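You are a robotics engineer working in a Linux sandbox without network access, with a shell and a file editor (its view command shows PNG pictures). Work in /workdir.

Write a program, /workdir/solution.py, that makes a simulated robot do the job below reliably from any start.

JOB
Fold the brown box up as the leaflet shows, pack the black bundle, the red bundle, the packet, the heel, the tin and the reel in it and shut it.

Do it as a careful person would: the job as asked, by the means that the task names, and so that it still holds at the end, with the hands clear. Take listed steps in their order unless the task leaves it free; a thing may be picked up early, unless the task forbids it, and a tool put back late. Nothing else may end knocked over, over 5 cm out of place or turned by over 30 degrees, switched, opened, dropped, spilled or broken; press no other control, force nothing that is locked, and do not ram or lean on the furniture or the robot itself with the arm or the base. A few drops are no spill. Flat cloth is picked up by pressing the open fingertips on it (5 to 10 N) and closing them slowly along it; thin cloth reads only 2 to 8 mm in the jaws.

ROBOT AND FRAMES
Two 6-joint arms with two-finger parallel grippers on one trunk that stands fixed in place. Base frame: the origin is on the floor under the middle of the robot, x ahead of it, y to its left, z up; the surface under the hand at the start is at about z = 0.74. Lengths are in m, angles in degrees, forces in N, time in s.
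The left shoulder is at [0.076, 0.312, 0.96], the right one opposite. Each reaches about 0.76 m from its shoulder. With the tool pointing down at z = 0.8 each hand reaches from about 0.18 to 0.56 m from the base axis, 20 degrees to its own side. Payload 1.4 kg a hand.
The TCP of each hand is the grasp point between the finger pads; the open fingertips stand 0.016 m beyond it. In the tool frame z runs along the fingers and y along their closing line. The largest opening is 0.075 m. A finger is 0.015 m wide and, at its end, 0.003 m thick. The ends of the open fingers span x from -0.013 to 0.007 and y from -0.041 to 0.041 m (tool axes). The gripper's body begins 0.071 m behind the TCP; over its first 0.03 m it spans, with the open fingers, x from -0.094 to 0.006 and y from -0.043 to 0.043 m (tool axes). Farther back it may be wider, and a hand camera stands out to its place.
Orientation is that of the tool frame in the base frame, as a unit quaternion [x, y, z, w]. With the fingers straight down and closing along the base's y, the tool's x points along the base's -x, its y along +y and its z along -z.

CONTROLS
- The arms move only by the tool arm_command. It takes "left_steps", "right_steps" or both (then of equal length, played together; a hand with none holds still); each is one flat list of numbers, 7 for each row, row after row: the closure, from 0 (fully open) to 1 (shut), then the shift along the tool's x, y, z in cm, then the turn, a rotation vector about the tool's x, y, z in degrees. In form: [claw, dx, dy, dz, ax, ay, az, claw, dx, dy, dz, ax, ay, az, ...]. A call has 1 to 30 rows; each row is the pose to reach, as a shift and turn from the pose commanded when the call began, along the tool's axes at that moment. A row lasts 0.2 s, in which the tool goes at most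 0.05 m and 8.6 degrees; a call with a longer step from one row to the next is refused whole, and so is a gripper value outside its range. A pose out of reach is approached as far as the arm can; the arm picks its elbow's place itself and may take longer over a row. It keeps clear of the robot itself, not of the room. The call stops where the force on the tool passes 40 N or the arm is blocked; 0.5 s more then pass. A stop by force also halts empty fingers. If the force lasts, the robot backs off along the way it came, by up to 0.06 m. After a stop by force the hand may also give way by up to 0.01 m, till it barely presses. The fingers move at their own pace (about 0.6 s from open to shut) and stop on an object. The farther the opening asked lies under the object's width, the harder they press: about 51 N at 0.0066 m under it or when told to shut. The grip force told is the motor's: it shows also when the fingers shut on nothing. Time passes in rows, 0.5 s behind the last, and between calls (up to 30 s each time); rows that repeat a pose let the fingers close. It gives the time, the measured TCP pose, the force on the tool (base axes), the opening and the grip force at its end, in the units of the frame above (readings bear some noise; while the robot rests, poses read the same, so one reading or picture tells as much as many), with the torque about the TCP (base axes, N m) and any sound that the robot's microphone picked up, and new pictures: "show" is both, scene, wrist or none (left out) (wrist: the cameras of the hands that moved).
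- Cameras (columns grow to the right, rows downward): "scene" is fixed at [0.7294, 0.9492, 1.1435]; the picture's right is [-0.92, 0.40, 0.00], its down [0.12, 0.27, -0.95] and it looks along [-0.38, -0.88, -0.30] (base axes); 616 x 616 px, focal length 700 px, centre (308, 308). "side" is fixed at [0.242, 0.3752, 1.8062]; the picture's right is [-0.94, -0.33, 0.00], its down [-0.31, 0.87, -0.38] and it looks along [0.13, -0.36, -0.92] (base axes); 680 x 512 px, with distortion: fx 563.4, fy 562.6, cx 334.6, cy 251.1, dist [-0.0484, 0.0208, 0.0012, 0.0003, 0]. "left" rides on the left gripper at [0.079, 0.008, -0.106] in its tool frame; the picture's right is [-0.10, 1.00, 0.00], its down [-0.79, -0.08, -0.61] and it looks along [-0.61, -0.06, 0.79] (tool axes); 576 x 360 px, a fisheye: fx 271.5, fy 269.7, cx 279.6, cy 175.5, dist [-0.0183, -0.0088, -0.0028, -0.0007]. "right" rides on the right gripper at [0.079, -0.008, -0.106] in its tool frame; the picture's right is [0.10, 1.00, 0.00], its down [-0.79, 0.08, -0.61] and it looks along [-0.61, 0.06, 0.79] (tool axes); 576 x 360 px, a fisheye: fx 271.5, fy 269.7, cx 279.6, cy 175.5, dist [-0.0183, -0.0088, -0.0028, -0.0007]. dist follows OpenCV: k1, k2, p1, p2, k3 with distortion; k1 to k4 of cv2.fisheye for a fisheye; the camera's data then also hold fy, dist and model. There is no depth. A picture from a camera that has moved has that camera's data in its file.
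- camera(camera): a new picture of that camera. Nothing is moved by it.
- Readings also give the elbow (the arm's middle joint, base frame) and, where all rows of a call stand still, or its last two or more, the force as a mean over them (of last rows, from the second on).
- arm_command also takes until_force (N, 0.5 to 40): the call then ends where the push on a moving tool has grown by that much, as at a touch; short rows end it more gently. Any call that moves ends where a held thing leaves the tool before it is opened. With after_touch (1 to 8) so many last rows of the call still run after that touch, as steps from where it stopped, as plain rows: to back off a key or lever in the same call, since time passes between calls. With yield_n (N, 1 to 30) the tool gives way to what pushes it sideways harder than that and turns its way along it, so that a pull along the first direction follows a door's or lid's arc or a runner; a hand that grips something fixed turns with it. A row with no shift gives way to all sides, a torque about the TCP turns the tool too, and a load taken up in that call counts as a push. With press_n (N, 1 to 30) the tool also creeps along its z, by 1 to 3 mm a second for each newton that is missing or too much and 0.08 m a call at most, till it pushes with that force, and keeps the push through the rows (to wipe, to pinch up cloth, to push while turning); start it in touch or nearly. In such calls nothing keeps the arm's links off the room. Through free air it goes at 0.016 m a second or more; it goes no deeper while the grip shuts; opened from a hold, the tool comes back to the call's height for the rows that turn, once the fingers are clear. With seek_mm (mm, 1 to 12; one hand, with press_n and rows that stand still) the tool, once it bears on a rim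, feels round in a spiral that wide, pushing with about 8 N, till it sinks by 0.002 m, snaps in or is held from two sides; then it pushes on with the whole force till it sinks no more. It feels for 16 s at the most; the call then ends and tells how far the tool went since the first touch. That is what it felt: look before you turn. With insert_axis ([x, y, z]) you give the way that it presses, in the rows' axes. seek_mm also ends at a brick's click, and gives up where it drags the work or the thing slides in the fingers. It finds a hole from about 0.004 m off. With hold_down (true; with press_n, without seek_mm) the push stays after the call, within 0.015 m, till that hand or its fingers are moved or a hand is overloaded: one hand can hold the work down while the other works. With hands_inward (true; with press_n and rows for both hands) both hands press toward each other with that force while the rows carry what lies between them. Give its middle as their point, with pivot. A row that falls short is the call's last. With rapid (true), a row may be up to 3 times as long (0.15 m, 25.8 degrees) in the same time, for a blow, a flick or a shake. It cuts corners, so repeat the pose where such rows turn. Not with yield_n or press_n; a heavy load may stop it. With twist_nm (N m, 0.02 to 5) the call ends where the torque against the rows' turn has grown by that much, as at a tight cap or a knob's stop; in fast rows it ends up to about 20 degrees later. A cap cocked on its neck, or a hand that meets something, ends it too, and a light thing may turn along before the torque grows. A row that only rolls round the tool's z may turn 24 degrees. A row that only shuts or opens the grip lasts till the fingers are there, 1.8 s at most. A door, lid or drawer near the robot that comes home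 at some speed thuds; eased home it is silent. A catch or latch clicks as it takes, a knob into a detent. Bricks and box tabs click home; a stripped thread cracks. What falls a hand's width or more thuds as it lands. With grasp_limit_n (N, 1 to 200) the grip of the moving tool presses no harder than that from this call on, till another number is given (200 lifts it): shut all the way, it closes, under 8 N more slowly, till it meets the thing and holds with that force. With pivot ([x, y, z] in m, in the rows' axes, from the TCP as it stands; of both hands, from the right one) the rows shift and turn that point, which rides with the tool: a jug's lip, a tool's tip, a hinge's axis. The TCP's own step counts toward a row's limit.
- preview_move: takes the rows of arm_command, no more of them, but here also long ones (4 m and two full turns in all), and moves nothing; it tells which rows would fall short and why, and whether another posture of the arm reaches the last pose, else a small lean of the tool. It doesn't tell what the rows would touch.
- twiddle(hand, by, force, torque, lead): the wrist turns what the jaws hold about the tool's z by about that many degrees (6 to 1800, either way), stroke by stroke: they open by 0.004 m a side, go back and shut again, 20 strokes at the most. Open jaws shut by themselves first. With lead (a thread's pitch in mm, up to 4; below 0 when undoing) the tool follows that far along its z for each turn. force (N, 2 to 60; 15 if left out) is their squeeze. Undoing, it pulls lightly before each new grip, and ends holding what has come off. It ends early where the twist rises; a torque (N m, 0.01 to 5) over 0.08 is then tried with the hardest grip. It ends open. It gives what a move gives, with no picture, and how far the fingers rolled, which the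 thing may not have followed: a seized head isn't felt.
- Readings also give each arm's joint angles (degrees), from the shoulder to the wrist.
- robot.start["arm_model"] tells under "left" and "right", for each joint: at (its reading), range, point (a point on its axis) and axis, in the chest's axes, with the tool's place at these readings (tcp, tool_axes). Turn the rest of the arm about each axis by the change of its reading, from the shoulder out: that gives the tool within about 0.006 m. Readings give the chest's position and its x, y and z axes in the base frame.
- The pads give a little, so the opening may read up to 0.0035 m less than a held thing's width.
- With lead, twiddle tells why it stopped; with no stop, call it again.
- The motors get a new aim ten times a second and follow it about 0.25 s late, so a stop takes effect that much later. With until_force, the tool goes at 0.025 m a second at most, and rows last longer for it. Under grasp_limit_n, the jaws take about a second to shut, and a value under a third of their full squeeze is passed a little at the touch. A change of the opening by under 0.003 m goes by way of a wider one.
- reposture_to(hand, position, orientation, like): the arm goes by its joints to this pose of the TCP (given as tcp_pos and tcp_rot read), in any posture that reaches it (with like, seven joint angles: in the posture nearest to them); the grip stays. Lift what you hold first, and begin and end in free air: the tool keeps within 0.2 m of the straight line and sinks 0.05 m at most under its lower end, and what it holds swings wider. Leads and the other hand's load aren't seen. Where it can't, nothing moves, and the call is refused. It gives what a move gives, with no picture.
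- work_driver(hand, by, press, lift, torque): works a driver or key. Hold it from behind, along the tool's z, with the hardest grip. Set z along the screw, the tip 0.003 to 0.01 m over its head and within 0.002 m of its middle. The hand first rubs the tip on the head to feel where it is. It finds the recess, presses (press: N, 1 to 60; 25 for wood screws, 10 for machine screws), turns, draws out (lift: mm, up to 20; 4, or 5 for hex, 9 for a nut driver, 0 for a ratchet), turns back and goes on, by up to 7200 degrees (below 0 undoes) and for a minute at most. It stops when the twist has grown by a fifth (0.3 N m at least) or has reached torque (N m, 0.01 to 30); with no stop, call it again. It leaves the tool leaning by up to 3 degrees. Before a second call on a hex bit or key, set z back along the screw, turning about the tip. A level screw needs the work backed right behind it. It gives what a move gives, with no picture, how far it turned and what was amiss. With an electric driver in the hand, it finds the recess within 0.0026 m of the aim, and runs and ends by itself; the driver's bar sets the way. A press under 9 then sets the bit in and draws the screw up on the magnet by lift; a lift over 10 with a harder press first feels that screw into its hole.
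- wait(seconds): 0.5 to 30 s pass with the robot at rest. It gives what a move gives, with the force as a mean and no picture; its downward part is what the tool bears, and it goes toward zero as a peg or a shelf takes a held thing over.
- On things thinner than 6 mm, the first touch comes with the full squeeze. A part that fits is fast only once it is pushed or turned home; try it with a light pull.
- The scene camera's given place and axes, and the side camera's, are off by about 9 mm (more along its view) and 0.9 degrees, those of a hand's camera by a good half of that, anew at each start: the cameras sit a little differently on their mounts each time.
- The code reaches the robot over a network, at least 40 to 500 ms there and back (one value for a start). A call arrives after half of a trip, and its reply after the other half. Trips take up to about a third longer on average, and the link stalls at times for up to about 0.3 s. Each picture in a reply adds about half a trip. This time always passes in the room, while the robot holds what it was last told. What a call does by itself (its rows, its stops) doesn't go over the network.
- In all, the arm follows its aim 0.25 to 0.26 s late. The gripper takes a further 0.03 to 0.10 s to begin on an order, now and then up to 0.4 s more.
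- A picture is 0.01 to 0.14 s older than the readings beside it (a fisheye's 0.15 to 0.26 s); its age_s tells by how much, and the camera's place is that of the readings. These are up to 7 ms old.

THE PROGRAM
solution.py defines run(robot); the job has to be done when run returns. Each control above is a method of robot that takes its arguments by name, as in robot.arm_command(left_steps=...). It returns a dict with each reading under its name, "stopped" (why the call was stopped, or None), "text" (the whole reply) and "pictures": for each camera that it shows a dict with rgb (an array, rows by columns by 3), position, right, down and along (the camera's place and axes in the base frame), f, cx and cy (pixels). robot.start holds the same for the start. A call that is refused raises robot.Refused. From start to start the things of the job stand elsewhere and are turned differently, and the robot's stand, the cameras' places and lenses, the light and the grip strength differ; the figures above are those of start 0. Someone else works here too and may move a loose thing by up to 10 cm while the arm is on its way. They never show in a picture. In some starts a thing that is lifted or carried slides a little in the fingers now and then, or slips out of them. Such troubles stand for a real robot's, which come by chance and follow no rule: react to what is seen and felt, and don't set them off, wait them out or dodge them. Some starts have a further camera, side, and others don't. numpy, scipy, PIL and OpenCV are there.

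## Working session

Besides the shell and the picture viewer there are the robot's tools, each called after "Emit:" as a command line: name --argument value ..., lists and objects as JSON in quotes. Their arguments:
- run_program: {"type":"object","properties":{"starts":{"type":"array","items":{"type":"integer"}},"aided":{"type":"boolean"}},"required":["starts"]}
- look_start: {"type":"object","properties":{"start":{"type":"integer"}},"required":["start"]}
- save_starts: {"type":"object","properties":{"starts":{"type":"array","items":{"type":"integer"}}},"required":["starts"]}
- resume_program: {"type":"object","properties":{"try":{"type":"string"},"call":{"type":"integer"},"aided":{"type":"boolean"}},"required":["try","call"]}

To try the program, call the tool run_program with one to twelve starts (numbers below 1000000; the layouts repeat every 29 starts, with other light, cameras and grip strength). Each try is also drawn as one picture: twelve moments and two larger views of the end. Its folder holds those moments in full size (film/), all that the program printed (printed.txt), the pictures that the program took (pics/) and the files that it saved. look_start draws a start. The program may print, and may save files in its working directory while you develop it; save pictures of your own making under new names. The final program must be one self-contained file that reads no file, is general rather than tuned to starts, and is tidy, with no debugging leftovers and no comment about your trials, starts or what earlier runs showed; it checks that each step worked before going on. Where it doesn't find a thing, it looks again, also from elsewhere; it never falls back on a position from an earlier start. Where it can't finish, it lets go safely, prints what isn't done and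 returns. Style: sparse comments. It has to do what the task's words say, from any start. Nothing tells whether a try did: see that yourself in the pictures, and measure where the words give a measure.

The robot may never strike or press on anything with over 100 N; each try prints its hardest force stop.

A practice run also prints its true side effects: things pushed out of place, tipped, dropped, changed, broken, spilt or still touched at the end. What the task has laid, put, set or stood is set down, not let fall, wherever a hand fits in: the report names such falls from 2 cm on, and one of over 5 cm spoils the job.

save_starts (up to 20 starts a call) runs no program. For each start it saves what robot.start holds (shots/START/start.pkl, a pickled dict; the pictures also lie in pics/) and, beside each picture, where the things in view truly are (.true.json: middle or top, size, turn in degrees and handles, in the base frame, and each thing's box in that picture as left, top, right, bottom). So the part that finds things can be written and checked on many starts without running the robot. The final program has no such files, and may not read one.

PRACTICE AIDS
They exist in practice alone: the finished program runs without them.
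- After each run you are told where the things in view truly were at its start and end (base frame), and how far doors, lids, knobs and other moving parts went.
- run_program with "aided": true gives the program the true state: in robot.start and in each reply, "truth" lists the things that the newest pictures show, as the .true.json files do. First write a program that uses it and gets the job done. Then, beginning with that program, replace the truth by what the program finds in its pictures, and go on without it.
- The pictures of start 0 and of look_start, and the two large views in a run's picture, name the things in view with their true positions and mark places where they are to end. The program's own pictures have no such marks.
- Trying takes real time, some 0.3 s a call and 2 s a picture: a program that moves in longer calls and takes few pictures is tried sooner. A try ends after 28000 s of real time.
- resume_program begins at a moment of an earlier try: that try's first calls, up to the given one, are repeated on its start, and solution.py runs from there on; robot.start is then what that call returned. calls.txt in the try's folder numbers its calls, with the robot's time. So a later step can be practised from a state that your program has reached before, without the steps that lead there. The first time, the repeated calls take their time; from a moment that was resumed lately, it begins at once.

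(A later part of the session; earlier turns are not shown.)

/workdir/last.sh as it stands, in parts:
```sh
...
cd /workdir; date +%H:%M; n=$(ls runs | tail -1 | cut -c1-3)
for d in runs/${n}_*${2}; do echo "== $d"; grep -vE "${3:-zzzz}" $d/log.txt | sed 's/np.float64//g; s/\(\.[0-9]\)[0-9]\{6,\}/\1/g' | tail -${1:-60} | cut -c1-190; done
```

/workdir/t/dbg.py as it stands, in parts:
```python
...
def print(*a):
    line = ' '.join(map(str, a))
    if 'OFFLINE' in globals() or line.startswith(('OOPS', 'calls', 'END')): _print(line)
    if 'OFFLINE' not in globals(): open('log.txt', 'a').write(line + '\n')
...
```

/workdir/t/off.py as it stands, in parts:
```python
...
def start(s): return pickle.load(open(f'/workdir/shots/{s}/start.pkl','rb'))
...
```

```bash
cd /workdir && cat dev/e5.py; grep -n "def " dev/job.py; cat t/off.py | head -60; cat t/dry.py
```

```text
def peek(j,cams=('scene',)):
    B=j.box;A=dict(j.angles);j.sense('',cams);j.box=B;j.true=j.angles;j.angles=A
    for h,H in j.hands.items():
        if H.T[2,3]>900 and abs(H.T[1,3])>250: continue
        print('     ',h,'off',H.tip-apply(H.goal,TIP),rotvec(H.T[:3,:3]@H.goal[:3,:3].T),'F',H.force,'push',H.push)
def ears(j):
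    j.hold('left',112,30,15,lean(15,22))
    for w in ('front','back'): j.ear_in('right',w)
    j.let_up('left',60);j.park('left');j.hold('right',112,30,15,lean(15,22));j.sense('',('side','left'))
    for w in ('front','back'): j.ear_in('left',w)
    j.let_up('right',60);j.park('left');j.sense('',('side','scene','left','right'));j.save('c')
def front(j):
    g=j.grip=j.take_wall('right',26,8)
    j.raise_front('left',g);j.pin_wall('right');j.sense('pinned',('side',))
    j.roll_front('left');j.sense('',('side','scene','left'));j.save('e')
def lid(j):
    j.take_front('left');j.let_go('right');j.park('right');j.sense('',('side',))
    j.back_up('right');j.fold_wing('right',62);j.park('right');j.shift_box('left',355,0);j.let_go('left',40);j.park('left');j.sense('',('side','scene'))
    j.take_front('right');j.shift_box('right',350,12);j.sense('',('side','scene'))
    j.take_edge('left',j.wing_pose,170);j.fold_wing('left',45);j.park('left')
    j.fold_flap('left');j.park('left');j.sense('',('side','scene'))
SLOT={'packet':('left',-25,76,180,90),'reel':('left',40,77,90,None),'black bundle':('left',0,34,180,0),'heel':('right',-28,78,90,0),'tin':('right',34,78,90,None),'red bundle':('right',0,22,180,0)}
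def items(j,cams=('side','scene')):
    d={}
    for c in cams: snap(j,c);d.update({t['name']:t for t in j.rig.reply['truth']})
    return d
def pack_one(j,n):
    h,x,y,head,turn=SLOT[n];H=j.hands[h];foot=H.arm.points[0];P0=np.array([0,0,14.5])
    t=items(j,('side','scene',h))[n];c=np.array(t['centre'])*1000;w,_,hh=np.array(t['size'])*1000;R=np.hypot(*(c-foot)[:2])
    if R>475:
        u=unit((c-foot)*[1,1,0]);tilt=np.interp(R,[470,550,610,670,700],[5,22,36,50,56]);z=rot(np.cross(u,Z),tilt)@-Z
        def P(p,z=z): return tool(p,z,np.cross(Z,u)*SIDE[h]*-1)
        top=c*[1,1,0]+Z*(740+hh)+u*5;end=top-u*(R-440)
        j.travel(h,P(top+Z*20),0,height=130);j.go(h,Step(P(top),pace=5),Step(P(top-Z),push=-4*Z,rows=2));print('  drag',H.tip-top,H.force);j.go(h,Step(P(end-Z),push=-4*Z,pace=12));j.let_up(h,40)
        t=items(j,(h,'side'))[n];print(n,c,'->',t['centre'],t['yaw'],t['tilt']);return False
    az=np.degrees(np.arctan2(*(c-foot)[1::-1]))+180
    def G(z):
        a=az if turn is None else t['yaw']+90+turn
        a=az+(a-az+90)%180-90
        return tool([t['centre'][0]*1000,t['centre'][1]*1000,740+z],-Z,rot(Z,a)@X,P0)
    j.travel(h,G(45),min(75,w+24),height=130);t=items(j,(h,))[n]
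    j.go(h,Step(G(45),pace=15),Step(G(2),pace=8),Step(G(0),push=-2*Z,rows=2));z0=H.tip[2]-740
    j.go(h,Step(G(z0+4),rows=2),Step(None,0,rows=6),squeeze=35);zt=H.tip[2]-740-z0
    g=H.gap;S=lambda z:j.at(h,[x,y,z],-Z,rot(Z,head)@X,P0);print(n,'z0',z0,'zt',zt,'gap',g)
    if g<20 or not j.attempt(h,Step(G(60),pace=10)) or H.gap<20: j.go(h,Step(None,70,rows=3));j.let_up(h,60);return False
    j.travel(h,S(zt+25),height=115,pace=10);snap(j,h);j.go(h,Step(S(zt+3),pace=4),Step(S(zt+2),push=-1.5*Z,rows=2))
    print(n,'gap',g,H.gap,j.where(h,P0),H.force)
    j.attempt(h,Step(H.T,rows=1),Step(None,g+10,rows=3),squeeze=200);j.let_up(h,75)
    t=items(j,(h,)).get(n);print('   ->',t and (apply(inv(j.box),np.array(t['centre'])*1000),t['yaw'],t['tilt']));return True
def pack(j):
    for names in (('packet','black bundle','reel'),('red bundle','tin','heel')):
        for n in names:
            for k in range(4):
                try:
                    if pack_one(j,n): break
                except Stopped: j.let_up(SLOT[n][0],40)
        j.park(SLOT[n][0])
LOAD={'left':0.,'right':0.}
def follow(j,rows=2,gain=0.7,**legs):
    try: j.rig.move(**{h:[Step(T,0,push=d*LOAD[h]+extra,pace=8,rows=rows)] for h,(T,d,most,extra) in legs.items()})
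    except Stopped: pass
    out=[]
    for h,(T,d,most,extra) in legs.items():
        H=j.hands[h];short=(apply(T,TIP)-H.tip)@d;out.append(f'{h[0]} load {LOAD[h]:.1f} short {short:.1f} at {j.where(h)}')
        LOAD[h]=np.clip(LOAD[h]+gain*short/H.give(d),0,most)
    print('    ',' | '.join(out))
def on_lid(j,back,lid,most=6,drag=0.,away=0.,lever=45):
    t=back+lid;grip=postures((48,-18,52,180),(90,-10,45,180),(115,-6,44,170),(150,-8,32,110),(180,-5,25,100))
    spot=128.3+np.interp(t,[40,100,130],[87,65,lever]),np.interp(t,[40,100,130],[80,55,45])
    T,n=j.against('left','lid',{'back':back,'lid':lid},spot,*grip(t),away)
    return T,n,most,np.cross(n,j.box[:3,1])*drag
def front_at(j,x,z,most=6,y=-40,fw=28):
    return j.at('right',[x,y,z],lean(fw,15),Y),j.box[:3,0],most,0*Z
def on_flap(j,lid,flap,most,away=0.):
    T,n=j.against('right','flap',{'back':90,'lid':lid,'flap':min(flap,105)},(306,-35),lean(30,15),Y,away)
    return pose(j.box[:3,0]*max(0,flap-105)*0.5)@T,n,most,0*Z
def look(j,c=('scene','side')):
    B=j.box;A=dict(j.angles);j.sense('',c);j.true=j.angles;j.now=j.box;j.box=B;j.angles=A
def shut(j,first=True):
    if not first: j.take_front('right')
    j.shift_box("right",402,28);j.let_go('right',40);j.sense('',('side','scene'))
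    j.travel('right',front_at(j,-92,35)[0],0,height=110)
    b,l=j.angles['back'],j.angles['lid'];T=on_lid(j,b,l,away=12)[0]
    j.travel('left',T@pose(-75*Z),0,height=150);j.go('left',Step(T,pace=12));j.note('behind')
    LOAD.update(left=0.5,right=0.)
    keys=np.array([(b,l,0),(60,l+5,0),(90,max(l+10,33),0),(93,50,0.5),(94,62,1)])
    for k0,k1 in zip(keys[:-1],keys[1:]):
        for k in np.linspace(k0,k1,5)[1:]: follow(j,left=on_lid(j,k[0],k[1],6,k[2]),right=front_at(j,-84,35))
        print(k1);look(j)
    j.sense('',('scene','side'));print('box moved',apply(inv(j.box),j.now[:3,3]))
    LOAD['right']=0
    follow(j,left=on_lid(j,90,62,6,1),right=front_at(j,-102,45));follow(j,left=on_lid(j,90,62,6,1),right=front_at(j,-104,98));look(j)
    j.sense('',('scene','side'));snap(j,'left','right')
    l0=j.angles['lid'];follow(j,left=on_lid(j,90,63,6,1),right=on_flap(j,l0,70,5,8));l,f=l0,72;B0=j.box
    for k in range(30):
        r=on_flap(j,l,f,7);j.box=B0
        follow(j,left=on_lid(j,90,l+2,10,1+0.8*LOAD['right']),right=r);print(l,f);j.sense('',('scene','side'))
        if apart(B0,j.box)[0]>30: break
        A=j.angles;th=180-A['back']-A['lid']
        if A['flap']>104+max(0,th-20)*0.3: l+=2.5
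        else: f=min(f+np.clip(110-A['flap'],4,14),150)
        if th<12 or l>80: break
    snap(j,'left','right');LOAD['right']=0
    follow(j,left=on_lid(j,90,82,10,1.5),right=front_at(j,-95,80));look(j)
    for l in (86,90): follow(j,left=on_lid(j,90,l,10,1.5));look(j)
    j.go('right',Step(front_at(j,-90,105,fw=15)[0],pace=10),Step(front_at(j,-50,100,y=58,fw=8)[0],pace=10))
    for z in (70,55,48,44,42,42):
        follow(j,right=(front_at(j,-50,z,y=58,fw=8)[0],-Z,18,0*Z));look(j)
    j.let_go("left",0,50);j.park('left');j.sense('L off',('scene','side'))
    j.let_up('right',60);j.sense('end',('scene','side','right'));j.park('right');
    for k in range(3): j.rig.call('wait',seconds=20);j.sense('end',('scene','side'))
def run(robot):
    j=restore(robot,'030*/b');j.rig.reply=robot.start;j.sense('',('side','scene','left','right'))
    ears(j);front(j);lid(j);j.save('h')
    j.shift_box('right',350,0);j.let_go('right',40);j.park('right');j.sense('',('scene','side','left','right'))
    try: pack(j)
    except Failed as e: print(e);j.park('left');j.park('right')
    j.sense('',('scene','side','left','right'));shut(j,False)
10:def lean(forward=0.0, inward=0.0):
15:def postures(*keys):
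19:    def grip(a):
26:    def __init__(self, robot):
33:    def frame(self, hand):
36:    def at(self, hand, tip, z=-Z, x=-X, point=TIP):
41:    def way(self, hand, v):
44:    def where(self, hand, point=TIP):
48:    def go(self, hand, *steps, squeeze=None):
51:    def attempt(self, hand, *steps, squeeze=None):
58:    def eased(self, hand, T):
68:    def travel(self, hand, T, gap=None, height=110.0, pace=15.0):
75:    def park(self, hand):
79:    def press_to(self, hand, T, direction, force, most, near=1.5):
90:    def hold(self, hand, x, y, force=18.0, z=lean(15, 25), turn=-X):
97:    def let_up(self, hand, by=25):
101:    def look_flat(self, hand):
107:    def pinch_ear(self, hand, pitch=22):
112:        def spot(z):
130:    def slide(self, hand, target):
135:    def against(self, hand, panel, angles, spot, z, x, away=0.0):
144:    def push_over(self, hand, panel, spot, grip, end, force, start=None, back=30, also=lambda a: {}):
148:        def at(a, away=0.0):
160:    def side_up(self, hand):
178:    def ear_in(self, hand, which):
193:    def grip_on(self, hand, panel, spot, into, flat, **angles):
199:    def wall_pose(self, hand, x, tilt, angle):
203:    def take_wall(self, hand, x, tilt):
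215:    def tipped(self, flat, deg):
219:    def raise_front(self, hand, grip, y=10):
223:        def at(lift, back, front, bend, force):
243:        def under(back, front, force, away=0.0):
256:    def pin_wall(self, hand, force=22):
263:    def roll_front(self, hand, y=15):
267:        def bent(total):
270:        def spot(total):
275:        def step(total, force, slack=10, rows=2):
281:        def reached():
307:    def latch_front(self, hand, y=15):
335:    def let_go(self, hand, gap=30, by=55):
342:    def take_front(self, hand):
351:    def wing_pose(self, hand, back, lid, wing):
355:    def flap_pose(self, hand, back, lid, flap):
358:    def take_edge(self, hand, at, height):
360:        def poses():
371:    def placed(self, hand, x, y, yaw):
374:    def state(self, hand):
379:    def carry(self, hand, at, *keys):
390:    def back_up(self, hand):
395:        def at(yaw, tip, start=home):
417:    def fold_wing(self, hand, lid):
425:    def fold_flap(self, hand):
435:    def shift_box(self, hand, x, yaw):
441:    def behind(self, hand, back, lid, force, away=0.0, down=0.0):
448:    def push_lid(self, hand, *keys):
451:    def on_flap(self, hand, lid, flap, force, away=0.0):
OFFLINE=1
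import pickle,json,glob,sys
exec(''.join(open(f).read() for f in sorted(glob.glob('/workdir/src/*.py')))+open('/workdir/t/dbg.py').read())
from PIL import Image
from scipy.spatial import cKDTree
def start(s): return pickle.load(open(f'/workdir/shots/{s}/start.pkl','rb'))
ST=start(10);HH={h:Hand(h,ST) for h in HANDS}
def things(s):
    d={}
    for f in glob.glob(f'/workdir/shots/{s}/pics/*.true.json'):
        for t in json.load(open(f))['things']: d[t['name']]=t
    return d
def shots(run):
    d=glob.glob(f'/workdir/runs/{run}')[0];out=[]
    SS=pickle.load(open(d+'/shots.pkl','rb'));F=sorted((f for f in glob.glob(d+'/pics/*.png') if f.endswith(('left.png','right.png'))),key=lambda f:int(f.split('/')[-1].split('_')[0]))
    for s,f in zip(SS,F[-len(SS):]):
        assert s['hand'] in f.split('/')[-1]
        p=Picture(dict(s['data'],rgb=np.array(Image.open(f).convert('RGB'))))
        p.told=p.T;p.__dict__.update({k:v for k,v in s.items() if k not in('told','data')});p.tcp=s['told'];out.append(p)
    return out
def _grid(lo,hi,d=6):
    return np.stack(np.meshgrid(*[np.linspace(a,b,max(2,int((b-a)/d)+1)) for a,b in zip(lo,hi)]),-1).reshape(-1,3)
def _cyl(a,b,r,d=8):
    u=unit(b-a);v=unit(np.cross(u,[.3,.5,.8]));w=np.cross(u,v);t=np.linspace(0,1,int(np.linalg.norm(b-a)/d)+2);ph=np.linspace(0,2*np.pi,int(6.3*r/d)+4)
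    return (a+t[:,None,None]*(b-a)+r*(np.cos(ph)[:,None]*v+np.sin(ph)[:,None]*w)).reshape(-1,3)
_F=[]
for z in np.r_[15,12,np.arange(9,-70,-4)]:
    xl=np.interp(-z,[-15,-9.5,2,22,43,55,60,70],[-3,-8,-17,-30,-50,-75,-94,-94]);t=np.interp(-z,[-15,-12,0,12,20,50,70],[2,3.1,5.3,7.4,10.5,23,25])
    for x in np.linspace(7,xl,max(2,int((7-xl)/4))): _F+=[(x,0,z),(x,t*np.interp(x,[-94,7],[.5,1]),z)]
_F=np.array(_F)
def cloud(h,T,gap,q=None):
    arm=HH[h].arm;q,room=arm.solve(T,q);_,P,A=arm.chain(q)
    F=_F+[0,gap/2,0];F=np.r_[F,F*[1,-1,1]]
    C={'tip':F[F[:,2]>-10],'finger':F[F[:,2]<=-10],'body':np.r_[_grid([-94,-43,-95],[6,43,-71],8),_cyl(np.array([-44,0,-95.]),np.array([-44,0,-205.]),31)],
       'cam':np.r_[_grid([78,-20,-138],[108,20,-104]),_cyl(np.array([-14,0,-131.]),np.array([80,0,-127.]),5)]}
    C={k:apply(T,v) for k,v in C.items()}
    c=apply(T,[-44,0,-172.]);out=A[4]*np.sign(A[4]@(P[4]-c))
    C['wrist']=np.r_[_cyl(c+out*35,c+out*100,36),_cyl(P[3]-A[3]*35,P[3]+A[3]*35,35),_cyl(P[3],P[2],30,14)]
    return C,q,room
def panel_dist(P,B,angles):
    out={}
    for n,F in frames(angles).items():
        v=apply(inv(B@F),P)-[0,0,MID];O=np.array(PANELS[n][3],float);E=np.roll(O,-1,0)-O
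        t=np.clip(((v[:,None,:2]-O)*E).sum(-1)/(E*E).sum(-1),0,1);d=np.linalg.norm(v[:,None,:2]-O-t[...,None]*E,axis=-1).min(1)
        out[n]=np.hypot(np.where(depth_in(O,v)>0,0,d),v[:,2]).min()-MID
    return out
def check(tag,B,angles,near=12,**hands):
    cl={};s=tag
    for h,(T,gap) in hands.items():
        C,q,room=cloud(h,T,gap);cl[h]=np.concatenate(list(C.values()));s+=f' | {h[0].upper()} room {room:.0f}'+(f' q{q.round()}' if room<8 else '')
        for k,P in C.items():
            d=np.linalg.norm(np.maximum(np.abs(P-[40,0,830])-[120,420,30],0),axis=1).min()
            if d<near+8: s+=f' {k}-PLATE {d:.0f}'
            if k!='tip' and P[:,2].min()-740<near: s+=f' {k}-table {P[:,2].min()-740:.0f}'
            for n,d in panel_dist(P,B,angles).items():
                if d<(near if k!='tip' else 3): s+=f' {k}-{SHORT(n)} {d:.0f}'
    if len(cl)==2: s+=f" | apart {cKDTree(cl['left']).query(cl['right'])[0].min():.0f}"
    print(s);return cl
def overlay(pic,C,angles,k=2,col=(255,0,0),im=None):
    im=cv2.resize(pic.rgb,None,fx=k,fy=k,interpolation=cv2.INTER_CUBIC) if im is None else im
# exec after off.py: kinematic dry run; prints clearances per move
import inspect
class _R:
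    class Refused(Exception): pass
    start=ST
_rows=Hand.rows;LOG={};VERB=[1]
def _rows2(self,step):
    out=_rows(self,step);LOG.setdefault(self.name,[]).extend((self.arm.ik(T,self.aim)[0],75*(1-c)) for T,c in out[::-3][::-1]);return out
Hand.rows=_rows2
def _send(self,rows,*a):
    for n in rows[0]:
        H=self.hands[n];H.sent=rows[-1][n][0];H.q=H.aim;H.gap=max(2,75*(1-H.claw))
    if not LOG: return dict(stopped=None,text='')
    best={}
    def low(k,v): best[k]=min(best.get(k,1e9),v)
    for i in range(max(len(v) for v in LOG.values())):
        cl={}
        for n,H in self.hands.items():
            q,gap=LOG[n][min(i,len(LOG[n])-1)] if n in LOG else (H.q,H.gap)
            C,_,room=cloud(n,H.arm.fk(q),gap,q);cl[n]=np.concatenate(list(C.values()))
            if n in LOG:
                m=np.minimum(q-H.arm.low,H.arm.high-q);low(f'{n[0]}room',m.min()+15)
                for k,P in C.items():
                    low(f'{n[0]}{k}-PLATE',np.linalg.norm(np.maximum(np.abs(P-[40,0,830])-[120,420,30],0),axis=1).min()-15)
                    if k not in('tip','finger') or VERB[0]>2: low(f'{n[0]}{k}-table',P[:,2].min()-740-15)
        low('apart',cKDTree(cl['left']).query(cl['right'])[0].min()-15)
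    f=[x.function for x in inspect.stack()[2:7] if x.function not in('go','move','attempt','<module>','<listcomp>')]
    bad=' '.join(f'{k}={v+15 if "room" not in k else v-15:.0f}' for k,v in best.items() if v<25+(VERB[0]>2)*20)
    if bad or VERB[0]>1: print('  ','<'.join(f),list(LOG),bad,*([self.hands[n].q.round() for n in LOG] if VERB[0]>1 else []))
    LOG.clear();return dict(stopped=None,text='')
Rig.send=_send
Rig.call=lambda s,*a,**k:None
Rig.picture=lambda s,*a,**k:None
finish=lambda:None
Hand.flex=lambda s,q:np.zeros(6);STICK*=0;SAG*=0
```

```bash
cd /workdir && cat runs/076_start23/log.txt | tail -45 | cut -c1-200; python3 - <<'E'
import pickle
d=pickle.load(open('shots/0/start.pkl','rb'))
print(d.keys())
E
ls start0/pics; cat start0/pics/000_scene.true.json 2>/dev/null | head -50
```

```text
dict_keys(['stopped', 'text', 'time_s', 'left_tcp_pos', 'left_tcp_rot', 'left_force', 'left_ft_torque', 'left_finger_gap', 'left_grasp_force', 'left_joint angles', 'left_elbow', 'right_tcp_pos', 'right_tcp_rot', 'right_force', 'right_ft_torque', 'right_finger_gap', 'right_grasp_force', 'right_joint angles', 'right_elbow', 'chest position', 'chest axes', 'pictures', 'arm_model'])
000_left.json
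000_left.png
000_right.json
000_right.png
000_scene.json
000_scene.png
000_side.json
000_side.pngcat: runs/076_start23/log.txt: No such file or directory
```

```bash
cd /workdir && ls runs | tail -22; for d in runs/079_start11 runs/079_start2 runs/079_start23; do echo == $d; grep -hE "push_over|look run|side_up|ears_in" $d/log.txt $d/printed.txt 2>/dev/null | cut -c1-200 | tail -12; done; cat runs/081*/log.txt | tail; cat runs/080_start11/log.txt | tail -50 | cut -c1-200
```

```text
073_start23
073_start7
074_start0
074_start11
074_start14
074_start2
074_start23
074_start7
075_start7
076_start0
076_start11
076_start2
076_start23
076_start7
077_start11
078_start11
079_start0
079_start11
079_start2
079_start7
080_start11
081_start11
== runs/079_start11
#192 look side_up lr n124 s0.95 box err [2, -4, 0] 1 
#209 look side_up lr n73 s0.96 box err [1, -2, 0] -0 Lside=18(+1)
#235 look side_up lr n117 s0.93 box err [-1, 0, 0] -0 
#251 look side_up lr n64 s0.94 box err [1, -2, 0] 1 Rside=20(-0)
== runs/079_start2
#195 look side_up lr n123 s0.95 box err [-2, -2, 0] 1 
#223 look side_up lr n71 s0.96 box err [2, 0, 0] 1 Lside=19(-0)
#250 look side_up lr n111 s0.85 box err [2, 3, 0] 0 Lfear=-35(+35) Lbear=-35(+35)
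#266 look side_up lr n65 s0.84 box err [1, 1, 0] 1 Lfear=-35(+35) Lbear=-35(+35) Rside=20(-1)
== runs/079_start23
restore mismatch left [-38.9  27.1  -7.1  15.  -11.9 -32.6]
restore mismatch right [-13.4  -2.5   2.5  -0.1 -15.7 -12. ]
#2 look run lr n148 s0.82 box err [2, 0, 0] 0 Lside=11(+100) Rside=0(+1)
[10.7, 0.5]
OOPS Failed('diverged') ['run:1835']
calls 3 pics 2 real 134 cpu 2 start 02:54:19
#5 look side_up lr n122 s0.95 box err [0, -4, 0] 0 
#7 look pinch_ear l n42 s0.98 box err [0, 0, 0] -0 
#9 look pinch_ear l n42 s0.95 box err [1, 0, 0] 0 
   STOP 14 ['left'] stopped in row 3 (left hand): the held thing left the tool; the commanded pose is now the measured one
   STOP 17 ['left'] stopped in row 4 (left hand): the held thing left the tool; the commanded pose is now the measured one
#21 look pinch_ear l n42 s0.98 box err [2, -1, 0] 1 
#23 look pinch_ear l n43 s0.96 box err [1, 0, 0] 0 
   STOP 28 ['left'] stopped in row 3 (left hand): the force on the tool passed its limit at 40 N (the readings are from after the 
#36 look side_up lr n71 s0.96 box err [1, -3, 0] 1 Lside=19(+1)
#43 push_over left left side g0.0/0.2 (360,-17) y-1 t0 Lside=82
#46 side_up left g74.3/0.2 (360,-17) y-1 t0 Lside=82
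#49 look run lr n183 s0.99 box err [1, -1, 0] 0 Lside=82(+1)
#54 look side_up lr n121 s0.92 box err [-4, 2, 0] 0 
#56 look pinch_ear r n44 s0.98 box err [-2, -3, 0] 1 
#58 look pinch_ear r n43 s0.98 box err [1, -3, 0] 0 
#70 look side_up lr n67 s0.92 box err [-2, 0, 0] 1 Rside=19(-0)
#76 push_over right right side g0.0/0.0 (361,-18) y-1 t0 Rside=81 Lside=82
#79 side_up right g0.0/75.2 (361,-18) y-1 t0 Lside=82 Rside=81
#82 look run lr n186 s0.99 box err [0, 0, 0] 1 Rside=81(+0)
#84 wait (361,-18) y-1 t0 Rside=81 Lside=82
#86 wait (361,-18) y-1 t0 Rside=81 Lside=82
== saved b at call 86 t None
#92 look ear_in lr n94 s0.85 box err [-3, 0, 0] 1 
#99 push_over right right front ear g0.0/0.1 (377,-26) y5 t0 Rfear=54
#103 look ear_in lr n65 s0.88 box err [-5, 2, 0] -1 Rside=81(-1)
#109 push_over right right back ear g0.0/0.1 (377,-26) y5 t0 Rbear=99 Rside=76 Lside=82
#112 ears_in right g0.0/75.3 (376,-26) y5 t0 Lside=82 Rbear=96 Rside=75
#115 look run lr n183 s0.99 box err [1, -1, 0] -0 Rside=75(-1) Rfear=54(+0) Rbear=96(-1)
#121 look ear_in lr n109 s0.91 box err [-1, -3, 0] 0 
#127 push_over left left front ear g0.0/0.0 (384,-24) y4 t0 Lfear=55 Rbear=96
#131 look ear_in lr n72 s0.91 box err [-3, -3, 0] 0 Lside=81(-0)
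#137 push_over left left back ear g0.0/0.0 (384,-24) y4 t0 Lbear=89 Rbear=96 Lside=77 Rside=75
   OFF 140 right 25 mm 2.3 deg [20.9 48.  78.1 34.7 73.4 21.5] [ 0.8  0.7 -1.5]
#140 ears_in left g74.9/0.0 (384,-24) y4 t0 Rbear=96 Rside=75 Lbear=89 Lside=76 Rfear=54
#143 look run lr n176 s0.98 box err [1, -1, 0] 0 Lside=76(+0) Lfear=55(+0) Lbear=89(-1)
== saved c at call 143 t None
#146 look take_wall lr n143 s0.98 box err [-1, -3, 0] 0 
#148 take_wall right g74.9/2.3 (385,-23) y4 t0 Rside=85 Rfear=54
#158 raise_front left g0.0/2.1 (368,-23) y-1 t0 Rside=86 top=43 Lfear=54 Rfear=55
#161 look front_up lr n49 s0.71 box err [0, -4, 0] 1 front=-0(+91) top=43(-46?) inner=1(-4?)
#164 roll0 tip[-67.5 104.6] (362,-22) y-1 t0 Lfear=54 top=43 Rfear=54
#165 aim 20 total 41 force 3.0 tip[-45.8 100. ] (362,-22) y-1 t0 Lfear=54 Rfear=54 top=43
#166 aim 61 total 68 force 3.0 tip[-41.6  71.6] (362,-22) y-1 t0 Lfear=54 top=43 Rfear=54 Lside=76
#167 aim 88 total 103 force 3.0 tip[-43.   48.4] (362,-22) y-1 t0 Lfear=54 top=43 Rfear=54 Lside=76
#168 aim 123 total 144 force 3.0 tip[-51.6  25.3] (362,-22) y-1 t0 Lfear=54 top=43 Rfear=54 Lside=76
#173 !! latch_front the left hand missed its grip (362,-22) y-1 t0 Rside=90 Rbear=95 top=43 Lfear=54 Rfear=54 Lside=76
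OOPS Failed('the left hand missed its grip') ['run:1817', 'front_up:1322', 'latch_front:1308', 'check_grip:1219']
calls 173 pics 34 real 453 cpu 18 start 02:45:06
```

```bash
cd /workdir && tail -32 runs/079_start2/log.txt | cut -c1-220; echo; tail -22 runs/079_start11/log.txt | cut -c1-220; tail -30 runs/076_start23/printed.txt | cut -c1-200
```

```text
== saved a at call 190 t None
#195 look side_up lr n123 s0.95 box err [-2, -2, 0] 1 
#197 look pinch_ear l n42 s0.98 box err [-1, 1, 0] 0 
#199 look pinch_ear l n41 s0.95 box err [3, 1, 0] 1 
   pinch left False 38.7
#208 look pinch_ear l n43 s0.98 box err [2, 1, 0] 1 
#210 look pinch_ear l n42 s0.98 box err [2, 0, 0] 0 
   STOP 215 ['left'] stopped in row 3 (left hand): the held thing left the tool; the commanded pose is now the measured one
   pinch left True 42.3
#223 look side_up lr n71 s0.96 box err [2, 0, 0] 1 Lside=19(-0)
  max 135.8 [ 0.1 -3.7 -4.1] [-0.9  4.4  1.2]
 rest 138 5.5 0 73.2
  max 138.3 [ 0.1 -3.7 -4.1] [-2.3  4.2  5.9]
  max 138.9
 rest 138 5.5 15 82.7
  max 159.5 [  0.1  -3.7 -10. ] [-0.6  0.8 12.3]
 rest 160 9 0 90.7
#245 look sides lr n164 s0.88 box err [0, 0, 0] 1 Lside=91(-0) Lfear=-35(+35) Lbear=-35(+35)
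#250 look side_up lr n111 s0.85 box err [2, 3, 0] 0 Lfear=-35(+35) Lbear=-35(+35)
#252 look pinch_ear r n40 s0.89 box err [-1, -2, 0] 1 Lfear=-35(+35) Lbear=-35(+35)
#254 look pinch_ear r n40 s0.89 box err [1, -2, 0] 0 Lfear=-35(+35) Lbear=-35(+35)
   pinch right True 42.3
#266 look side_up lr n65 s0.84 box err [1, 1, 0] 1 Lfear=-35(+35) Lbear=-35(+35) Rside=20(-1)
  max 135.3 [-0.   3.7 -4.1] [-1.3 -4.   1.8]
 rest 138 5.5 0 73.1
  max 136.4 [-0.   3.7 -4.1] [-3.  -1.4  5.9]
 rest 138 5.5 0 77.6
  max 77.6 [  0.    2.  -11.8] [-1.6  0.5  6.6]
 rest 170 12 0 48.9
#286 look sides lr n171 s0.89 box err [1, -1, 0] 1 Lfear=-35(+35) Lbear=-35(+35) Rside=62(-0)
== saved b at call 286 t None
calls 286 pics 96 real 442 cpu 58 start 02:35:50

  max 134.8 [ 0.1 -3.7 -4.1] [-0.3  3.8  1.5]
 rest 138 5.5 0 71.7
  max 137.9 [ 0.1 -3.7 -4.1] [-1.6  3.   6.6]
  max 138.6
 rest 138 5.5 15 82.5
  max 82.5 [ 0.1 -3.  -8.5] [ 0.1 -0.8 -0.4]
 rest 160 9 0 49.8
#230 look sides lr n186 s0.99 box err [1, -1, 0] -0 Lside=66(-0)
#235 look side_up lr n117 s0.93 box err [-1, 0, 0] -0 
#237 look pinch_ear r n43 s0.98 box err [-1, -3, 0] 0 
#239 look pinch_ear r n44 s0.98 box err [1, -3, 0] -0 
   pinch right True 42.2
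#251 look side_up lr n64 s0.94 box err [1, -2, 0] 1 Rside=20(-0)
  max 135.6 [-0.   3.7 -4.1] [-0.4 -4.4  1.5]
 rest 138 5.5 0 72.2
  max 137.2 [-0.   3.7 -4.1] [-3.4 -3.   5.1]
 rest 138 5.5 0 76.9
  max 76.9 [  0.1   2.  -11.8] [-0.2  1.5  4.3]
 rest 170 12 0 52.0
#271 look sides lr n192 s0.98 box err [1, -1, 0] -0 Rside=61(+1)
== saved b at call 271 t None
calls 271 pics 89 real 408 cpu 58 start 02:35:52
#183 look pinch_ear l n43 s0.96 box err [-1, 2, 0] -1 
   STOP 188 ['left'] stopped in row 3 (left hand): the held thing left the tool; the commanded pose is now the measured one
#190 pinch_ear left g42.6/74.7 (346,-50) y-2 t0 
#197 look side_up lr n64 s0.94 box err [-2, -1, 0] 0 Lside=19(-1)
#202 push_over left left side g0.0/0.2 (350,-45) y-1 t0 Lside=72
#208 look run lr n180 s0.99 box err [-2, -1, 0] -0 Lside=72(-0)
#210 look pinch_ear r n43 s0.98 box err [-5, -3, 0] 0 
#212 look pinch_ear r n42 s0.98 box err [-2, -2, 0] 0 
#219 pinch_ear right g74.6/42.5 (351,-43) y-1 t0 
#226 look side_up lr n59 s0.94 box err [-2, 1, 0] -0 Rside=19(-0)
#231 push_over right right side g0.1/0.0 (353,-47) y-1 t0 Rside=73 Lside=72
#237 look run lr n192 s0.98 box err [-1, -1, 0] -0 Rside=73(+0)
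#243 look ear_in lr n99 s0.87 box err [-5, 1, 0] 1 
#249 push_over right right front ear g0.0/0.3 (354,-48) y-2 t0 Rfear=81 Rside=67
#253 look ear_in lr n64 s0.89 box err [-5, 1, 0] 1 Rside=67(+0)
#258 push_over right right back ear g0.0/0.3 (354,-48) y-2 t0 Rbear=100 Rside=66 Lside=72
#264 look run lr n186 s0.98 box err [0, -2, 0] 1 Rside=66(+1) Rfear=81(+2) Rbear=90(+1)
#270 look ear_in lr n126 s0.89 box err [-2, -2, 0] 1 
#275 push_over left left front ear g0.0/0.1 (354,-48) y-2 t0 Lfear=82 Rbear=90 Lside=65
#279 look ear_in lr n74 s0.93 box err [-2, -2, 0] 1 Lside=65(+0) Rbear=90(+4)
#284 push_over left left back ear g0.0/0.1 (354,-48) y-2 t0 Lbear=100 Rbear=90 Lside=64 Rside=66
#290 look run lr n181 s0.99 box err [-1, -1, 0] 1 Lside=64(-2) Lfear=79(+0) Lbear=93(+0)
== saved c at call 290 t None
#293 look take_wall lr n139 s0.91 box err [0, -2, 0] 1 
#295 take_wall right g74.7/2.2 (353,-43) y-1 t0 Rbear=90 Rfear=81
#305 raise_front left g0.1/2.2 (352,-27) y-2 t0 inner=3 top=4 Rbear=89 front=78 Lfear=84 Rfear=88
#308 look front_up lr n66 s0.92 box err [-1, -2, 0] 1 Lfear=84(-5) Rfear=89(-12)
#331 !! roll_front the inner wall does not pass the ears (358,-24) y-4 t0 top=82 inner=12 Rside=89 front=91 Rbear=89 Lfear=130 Rfear=100 Lside=92
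OOPS Failed('the inner wall does not pass the ears') ['run:1751', 'front_up:1293', 'roll_front:1268']
calls 331 pics 102 real 680 cpu 70 start 02:12:09
```

```bash
cd /workdir && awk '/behind/{f=1} f' runs/072_*/printed.txt | cut -c1-230 | sed 's/np.float64//g; s/\(\.[0-9]\)[0-9]\{6,\}/\1/g' | sed -E 's/(Lside|Rside|Lfear|Rfear|Lbear|Rbear|front|top|inner)=[-0-9]+ ?//g' | head -120; sed -n 10,24p dev/job.py
```

```text
#362 behind [0.399, -0.007, 0.741] -61.0 0 wall.1 fwall=89.5 innerwall=100.9 .6 Llwing=87.7 lid=16.4 lflap=71.5 .6
     l load 0.5 short 5.5 at [183.1  79.8  64.3] | r load 0.0 short 3.0 at [-87.  -39.8  33.5]
     l load 1.3 short -1.6 at [160.9  73.4  82.9] | r load 0.3 short 3.0 at [-87.  -38.3  33. ]
     l load 1.1 short -3.4 at [137.3  68.3  94.6] | r load 0.6 short 0.6 at [-84.6 -37.4  34.1]
     l load 0.6 short -0.5 at [118.6  62.9 102.5] | r load 0.7 short 0.9 at [-84.9 -39.   33.9]
[60.  20.7  0. ]
#368  back~58 [0.4, -0.011, 0.741] -63.0 0 Llwing=87.7 wall.1 fwall=89.5 innerwall=100.9 .6 lid=24.3 .3 lflap=71.4
     l load 0.5 short -2.2 at [ 99.9  59.3 103.4] | r load 0.8 short 0.3 at [-84.3 -39.8  34.1]
     l load 0.3 short -0.6 at [ 85.9  54.8 102.3] | r load 0.8 short 0.4 at [-84.4 -38.9  34.1]
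     l load 0.2 short -1.0 at [71.6 50.1 96.4] | r load 0.9 short 0.1 at [-84.1 -38.9  34.3]
     l load 0.1 short 3.6 at [63.1 43.2 91.8] | r load 0.9 short 0.0 at [-84.  -37.9  34.2]
[90. 33.  0.]
#374  [0.397, -0.012, 0.741] -62.0 0 wall.1 fwall=89.5 .6 innerwall=100.9 lid=28.8 Llwing=87.7 .5 bwall=88.6
     l load 0.5 short 3.2 at [59.9 40.6 88. ] | r load 0.9 short 1.4 at [-85.4 -39.4  33.4]
     l load 0.8 short 4.2 at [59.  38.3 84.3] | r load 1.0 short 0.2 at [-84.2 -39.2  34.2]
     l load 1.3 short 6.5 at [59.  38.4 82.3] | r load 1.0 short 0.8 at [-84.8 -39.5  34. ]
     l load 2.0 short 5.1 at [56.2 39.3 78.4] | r load 1.1 short 0.4 at [-84.4 -40.3  34.4]
[93.  50.   0.5]
#380  [0.397, -0.012, 0.741] -62.0 0 wall.1 fwall=89.6 .6 innerwall=100.9 lid=43.0 .1 Llwing=87.7 bwall=90.5
     l load 2.6 short 5.4 at [53.2 38.5 78.2] | r load 1.2 short 0.1 at [-84.1 -39.7  34.5]
     l load 3.3 short 2.1 at [50.2 39.2 73.7] | r load 1.2 short 0.5 at [-84.5 -39.4  34.2]
     l load 3.6 short 0.4 at [47.5 39.6 70.7] | r load 1.2 short 1.6 at [-85.6 -40.3  33.2]
     l load 3.6 short 0.6 at [46.7 39.7 68.9] | r load 1.4 short 0.3 at [-84.3 -39.1  34.6]
[94. 62.  1.]
#386  [0.397, -0.012, 0.741] -62.0 0 wall.1 fwall=89.6 .6 innerwall=100.9 lflap=71.4 lid=66.0 .1 bwall=90.5
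#388  [0.397, -0.012, 0.741] -62.0 0 wall.1 fwall=89.6 .6 innerwall=100.9 lflap=71.4 lid=66.0 .1 bwall=90.5
box moved [-0.  0.  0.]
     l load 3.7 short -8.2 at [42.4 47.  66.1] | r load 0.0 short 2.2 at [-104.2  -40.3   49.2]
     l load 2.5 short -5.9 at [43.8 46.4 68. ] | r load 0.2 short -2.0 at [-102.   -40.9  103.3]
#392  [0.389, -0.016, 0.741] -60.0 0 lflap=71.4 lid=67.4 .1 bwall=90.5 Llwing=87.7 wall.1 .6 .6
#394  [0.389, -0.016, 0.741] -60.0 0 lflap=71.4 lid=67.4 .1 bwall=90.5 Llwing=87.7 wall.1 .6 .6
     l load 1.7 short -5.9 at [45.  46.5 66.5] | r load 0.0 short 2.9 at [-92.5 -32.5  92.2]
     l load 0.8 short -0.1 at [50.9 41.2 65.7] | r load 2.2 short 0.1 at [-82.9 -33.7  85. ]
67.4 72
#400  [0.388, -0.02, 0.741] -59.0 0 lflap=71.6 lid=66.9 wall.1 .5 bwall=89.2 Llwing=87.6 innerwall=100.9 fwall=89.5 .6 .6 Rlwing=87.2 .6
     l load 0.8 short 0.8 at [52.1 40.5 66.2] | r load 2.3 short 0.8 at [-79.6 -32.2  83.4]
67.4 86.0
#403  [0.388, -0.02, 0.741] -59.0 0 lflap=79.2 wall.1 lid=67.0 .5 bwall=88.6 innerwall=100.9 fwall=89.5 Llwing=87.6 .6 .6 Rlwing=87.2 .6
     l load 0.9 short 0.8 at [52.2 40.5 66.2] | r load 2.5 short -0.2 at [-72.1 -33.2  80.8]
67.4 100.0
#406  [0.388, -0.02, 0.741] -59.0 0 lflap=92.4 wall.1 lid=67.0 .5 bwall=88.6 innerwall=100.9 fwall=89.5 .6 Llwing=87.6 .6 Rlwing=87.2 .6
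     l load 1.0 short 1.0 at [52.7 40.9 66.2] | r load 2.5 short 0.1 at [-65.6 -31.3  80.6]
67.4 114.0
#409  [0.388, -0.02, 0.741] -59.0 0 lflap=101.8 wall.1 lid=67.1 .5 bwall=88.6 innerwall=100.9 fwall=89.5 .6 Llwing=87.6 .6 Rlwing=87.2 .6
     l load 1.2 short 0.9 at [52.5 40.4 66.2] | r load 2.5 short 1.3 at [-62.6 -32.3  80.6]
67.4 122.2
#412  [0.388, -0.02, 0.741] -59.0 0 lflap=106.4 wall.1 lid=67.2 .4 bwall=88.0 innerwall=100.9 fwall=89.5 .6 Llwing=87.6 .6 Rlwing=87.2 .6
     l load 1.3 short 3.2 at [55.2 40.1 66.2] | r load 2.7 short -0.2 at [-62.1 -30.4  75.6]
69.9 122.2
#415  [0.388, -0.02, 0.741] -59.0 0 lflap=107.6 wall.1 lid=70.4 .2 bwall=85.6 innerwall=100.9 fwall=89.5 .6 Llwing=87.6 .6 Rlwing=87.2 .6
     l load 1.8 short 2.9 at [55.  40.2 64.6] | r load 2.6 short -0.0 at [-63.3 -29.1  68.4]
72.4 122.2
#418  [0.388, -0.02, 0.741] -59.0 0 lflap=108.7 wall.1 lid=72.3 .2 innerwall=100.9 fwall=89.5 bwall=84.9 .6 Llwing=87.6 .6 Rlwing=87.2 .6
     l load 2.2 short 2.8 at [54.5 39.7 63.4] | r load 2.6 short 0.1 at [-64.1 -30.6  62.1]
74.9 122.2
#421  [0.388, -0.02, 0.741] -59.0 0 lflap=110.2 wall.1 innerwall=100.9 lid=74.3 fwall=89.5 .2 bwall=85.3 .6 Llwing=87.6 .6 Rlwing=87.2 .6
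     l load 2.7 short 3.4 at [54.3 38.9 62.9] | r load 2.6 short -0.6 at [-63.7 -30.1  54.4]
77.4 122.2
#424  [0.388, -0.02, 0.741] -59.0 0 lflap=112.6 wall.1 innerwall=100.9 fwall=89.5 lid=76.4 .6 .2 bwall=85.6 Llwing=87.6 .6 Rlwing=87.2 .6
     l load 3.3 short 3.2 at [54.  38.  61.6] | r load 2.6 short 0.1 at [-64.4 -30.1  47.9]
79.9 122.2
#427  [0.388, -0.02, 0.741] -59.0 0 lflap=112.2 wall.1 innerwall=100.9 fwall=89.5 .6 lid=78.8 .2 bwall=86.0 Llwing=87.6 .6 Rlwing=87.2 .6
     l load 3.8 short 2.7 at [51.8 41.4 61.4] | r load 0.0 short 0.2 at [-95.2 -38.3  82.8]
#432  [0.387, -0.02, 0.741] -59.0 0 lflap=97.3 lid=75.9 .1 wall.1 bwall=90.5 fwall=89.5 innerwall=100.9 Llwing=87.6 .6 .6 .6
     l load 4.3 short 1.6 at [50.8 39.8 58.3]
#435  [0.387, -0.02, 0.741] -59.0 0 .0 lid=81.5 wall.1 bwall=90.5 lflap=96.0 fwall=89.5 innerwall=100.9 .6 Llwing=87.6 .7 .7
     l load 4.6 short 1.9 at [50.6 39.  56.7]
#438  [0.387, -0.02, 0.741] -59.0 0 .9 lid=84.3 wall.1 bwall=90.5 lflap=94.6 fwall=89.5 innerwall=100.9 .6 Llwing=87.6 .8 .8
     r load 0.0 short -0.4 at [-55.1  58.4  69.6]
#442  [0.387, -0.02, 0.741] -59.0 0 .0 bwall=90.5 lid=87.0 wall.1 lflap=92.8 innerwall=100.9 fwall=89.5 Llwing=87.6 .0 .0 .6
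     r load 0.0 short 0.6 at [-54.4  58.3  55.6]
#445  [0.387, -0.02, 0.741] -59.0 0 .0 bwall=90.5 lid=87.3 wall.1 lflap=92.6 innerwall=100.9 fwall=89.5 Llwing=87.7 .0 .0 .6
     r load 0.2 short 6.7 at [-51.7  58.2  54.7]
#448  [0.387, -0.02, 0.741] -59.0 0 .0 bwall=90.5 lid=87.5 wall.1 lflap=92.5 innerwall=100.9 fwall=89.5 .0 Llwing=87.7 .0 .6
     r load 2.3 short 9.2 at [-51.6  59.2  53.2]
#451  [0.387, -0.02, 0.741] -59.0 0 .8 bwall=90.4 lid=87.9 wall.1 lflap=92.1 innerwall=100.9 fwall=89.5 .1 Llwing=87.7 .1 .6
     r load 5.1 short 10.2 at [-52.4  58.6  52.2]
#454  [0.387, -0.02, 0.741] -59.0 0 .7 bwall=90.2 lid=88.2 wall.1 lflap=91.8 innerwall=100.9 fwall=89.5 .1 Llwing=87.7 .1 .6
     r load 8.3 short 10.2 at [-52.4  58.9  52.2]
#457  [0.387, -0.02, 0.741] -59.0 0 .6 bwall=90.1 lid=88.4 wall.1 lflap=91.6 innerwall=100.9 fwall=89.5 .1 Llwing=87.7 .1 .6
#463 L off [0.387, -0.02, 0.741] -59.0 0 wall.1 lflap=89.4 innerwall=100.9 fwall=89.5 .1 lid=90.2 .6 bwall=88.2 Llwing=87.7 .1 .5
#467 end [0.387, -0.02, 0.741] -59.0 0 wall.1 lflap=88.7 lid=90.5 innerwall=100.9 fwall=89.5 .1 .6 bwall=87.2 Llwing=87.7 .1 .4
#471 end [0.387, -0.02, 0.741] -59.0 0 Llwing=87.7 .1 .4 wall.1 Rlwing=87.7 .1 fwall=89.5 lflap=88.7 innerwall=100.9 .6 lid=90.5 bwall=87.2
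#474 end [0.387, -0.02, 0.741] -59.0 0 Llwing=87.7 .1 .4 wall.1 Rlwing=87.7 .1 fwall=89.5 lflap=88.7 innerwall=100.9 .6 lid=90.5 bwall=87.2
#477 end [0.387, -0.02, 0.741] -59.0 0 Llwing=87.7 .1 .4 wall.1 Rlwing=87.7 .1 fwall=89.5 lflap=88.7 innerwall=100.9 .6 lid=90.5 bwall=87.2
def lean(forward=0.0, inward=0.0):
    """Finger direction for the left hand: down, tipped away from the robot and toward the middle."""
    return rot(X, -inward) @ rot(Y, -forward) @ -Z


def postures(*keys):
    """Finger and flat-side directions by fold angle, from rows of: angle, forward lean, inward lean, heading."""
    K = np.array(keys, float)

    def grip(a):
        forward, inward, heading = (np.interp(a, K[:, 0], K[:, i]) for i in (1, 2, 3))
        return lean(forward, inward), rot(Z, heading) @ X
    return grip
```

```bash
cd /workdir && ls runs/079_start7 runs/076_start23; grep -rilE "someone|moved by|slipp" runs/07[3-9]*/*.txt runs/08*/*.txt 2>/dev/null | head; cat t/d2.py; sed -n 60,98p t/off.py; cat dev/mont.py
```

```text
runs/076_start23:
a.pkl
c.pkl
calls.txt
film
film.png
pics
printed.txt
shots.pkl
solution.py

runs/079_start7:
calls.txt
film
film.png
log.txt
pics
printed.txt
shots.pkl
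solution.py
exec(open('/workdir/t/off.py').read())
import inspect
class _R:
    class Refused(Exception): pass
    start=ST
def _send(self,rows,*a):
    for n in rows[0]:
        H=self.hands[n];H.sent=rows[-1][n][0];H.q=H.aim;H.gap=max(2,75*(1-H.claw))
Rig.send=_send;Rig.call=Rig.picture=Worker.look=Folder.check_grip=lambda s,*a,**k:None
_at=Worker.attempt
def fake(s,h,*a,**k):
    r=_at(s,h,*a,**k)
    if a[0].gap==39: s.hands[h].gap=42
    return r
Worker.attempt=fake
_rows=Hand.rows;W={}
def rows(s,step):
    f=[x.function for x in inspect.stack(0)[3:8] if x.function not in('go','move','attempt','<module>','<listcomp>','fake','both')];k=s.name[0]+':'+'<'.join(f[:2])
    try: o=_rows(s,step)
    except Failed: W[k]=(-99,0);s.aim=s.aim;return [(s.sent,s.claw)]
    m=np.minimum(s.aim-s.arm.low,s.arm.high-s.aim);m[1]+=10
    if m.min()<W.get(k,(6,))[0]: W[k]=(int(m.min()),int(m.argmin()))
    return o
Hand.rows=rows
for hx,hy in eval(sys.argv[1]):
    W.clear();j=Folder(_R());j.box=j.home=on_table(hx,hy);j.rig.clicks=2;j.park()
    for f,a in [(j.side_up,('left',)),(j.side_up,('right',)),(j.ears_in,('right',)),(j.ears_in,('left',)),(j.front_up,()),(j.wing_in,('right',)),(j.wing_in,('left',)),(j.flap_in,())]:
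        try: f(*a)
        except Failed as e: print('FAILED',f.__name__,e)
        j.park()
    print(hx,hy,{k:v for k,v in W.items() if 'park' not in k})
    im=cv2.resize(pic.rgb,None,fx=k,fy=k,interpolation=cv2.INTER_CUBIC) if im is None else im
    for n,F in frames(angles).items():
        O=np.array(PANELS[n][3],float);O=np.concatenate([np.linspace(a,b,12) for a,b in zip(O,np.roll(O,-1,0))])
        u=(pic.project(apply(F,np.c_[O,O[:,0]*0+MID]),C)+.5)*k-.5;cv2.polylines(im,[np.int32(u*16)],True,col,1,cv2.LINE_AA,4)
    return im
def sheet(T,cols,name='/tmp/a.png',k=1):
    T=T+[T[0]*0]*(-len(T)%cols)
    cv2.imwrite(name,cv2.resize(np.vstack([np.hstack(T[i:i+cols]) for i in range(0,len(T),cols)])[...,::-1],None,fx=k,fy=k,interpolation=cv2.INTER_AREA))
def old_shots(run):
    S=pickle.load(open(glob.glob(f'/workdir/runs/{run}*/shots.pkl')[0],'rb'));out=[];A=dict.fromkeys(HINGES,0.);B=None
    for i,s in enumerate(S):
        near=[t for u in S if abs(u['call']-s['call'])<=3 and all(apart(u['hands'][h][0],s['hands'][h][0])[0]<1 for h in HANDS) for t in u['truth']]
        known=set()
        for t in near:
            if 'now' in t: A[KEY(t['name'])]=t['now'];known.add(KEY(t['name']))
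            if t['name']=='brown box': b=t;B=pose(np.array(b['centre'])*1000,rot(Z,b['yaw']+90)@rot(Y,-b['tilt']*(b['tilt']>3)))@pose(-1.2*Z);known.add('box')
        if s['C'] is not None:
            p=Picture(s['pic']);p.T=s['C'];p.hand=s['cam'];p.A=dict(A);p.B=B;p.known=known;p.call=s['call'];p.truth={t['name']:t for t in s['truth']};p.gap=s['hands'][p.hand][1];p.tool=s['hands'][p.hand][0];out.append(p)
    return out
def white_of(P):
    c=np.concatenate([np.log(cv2.blur(p.rgb,(3,3))[:230:2,40:-40:2].reshape(-1,3)+3.) for p in P]);t=c[:,::2]-c[:,1:2];t=t[c[:,1]>np.log(60)]
    m=CARD.copy()
    for r in (.16,.1,.06,.04,.04): m=np.median(t[np.linalg.norm(t-m,axis=1)<r],0)
    return m-CARD
def draw_fit(F,i=0,k=2):
    p=F.pictures[i];im=cv2.resize(p.rgb,None,fx=k,fy=k,interpolation=cv2.INTER_CUBIC);im[cv2.resize(p.free,None,fx=k,fy=k)<.5]//=2
    e=F.edges()[i]
    if len(e.index):
        sc=e.score(np.tile([-.7,0,.7],(len(e.index),1))).max(1)
        for px,o,s in zip(e.px,e.outline,sc):
            u=np.int32(((px+.5)*k-.5)*16);cv2.line(im,tuple(map(int,u[0])),tuple(map(int,u[-1])),((0,200,0) if o else (0,80,255)) if s>.35 else ((255,0,0) if o else (255,0,255)),1,cv2.LINE_AA,4)
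    return im
def cal_shots(s):
    B,c=pickle.load(open('/workdir/t/cal073.pkl','rb'))[s];P=shots(f'073_start{s}');st=start(s);H={h:Hand(h,st) for h in HANDS}
    for h in HANDS: H[h].mount=c[h][0];H[h].arm.set_error(c[h][1])
    for p in P:
        T=H[p.hand].arm.real(p.q,p.way);p.T=T@c[p.hand][0];p.tip=apply(T,TIP);p.develop(c[p.hand][2],c[p.hand][0])
    return B,P
YAW0={'black bundle':90,'red bundle':90,'packet':0,'heel':90,'tin':0,'reel':0}
import sys,cv2,numpy as np,glob
# usage: mont.py run cols scale crop(x0,y0,x1,y1|-) names...
run=glob.glob(f'/workdir/runs/{sys.argv[1]}*')[0];cols=int(sys.argv[2]);sc=float(sys.argv[3]);crop=sys.argv[4];T=[]
for n in sys.argv[5:]:
    for f in sorted(glob.glob(f'{run}/pics/{n}.png') or glob.glob(f'{run}/{n}.png')):
        im=cv2.imread(f)
        if crop!='-': x0,y0,x1,y1=map(int,crop.split(','));im=im[y0:y1,x0:x1]
        im=cv2.resize(im,None,fx=sc,fy=sc,interpolation=cv2.INTER_CUBIC if sc>1 else cv2.INTER_AREA)
        cv2.putText(im,f.split('/')[-1][:-4],(3,14),0,0.5,(0,255,255));T.append(im)
h=max(t.shape[0] for t in T);w=max(t.shape[1] for t in T);M=np.zeros((h*((len(T)+cols-1)//cols),w*min(cols,len(T)),3),np.uint8)
for i,t in enumerate(T): M[i//cols*h:i//cols*h+t.shape[0],i%cols*w:i%cols*w+t.shape[1]]=t
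cv2.imwrite('/tmp/a.png',M)
```

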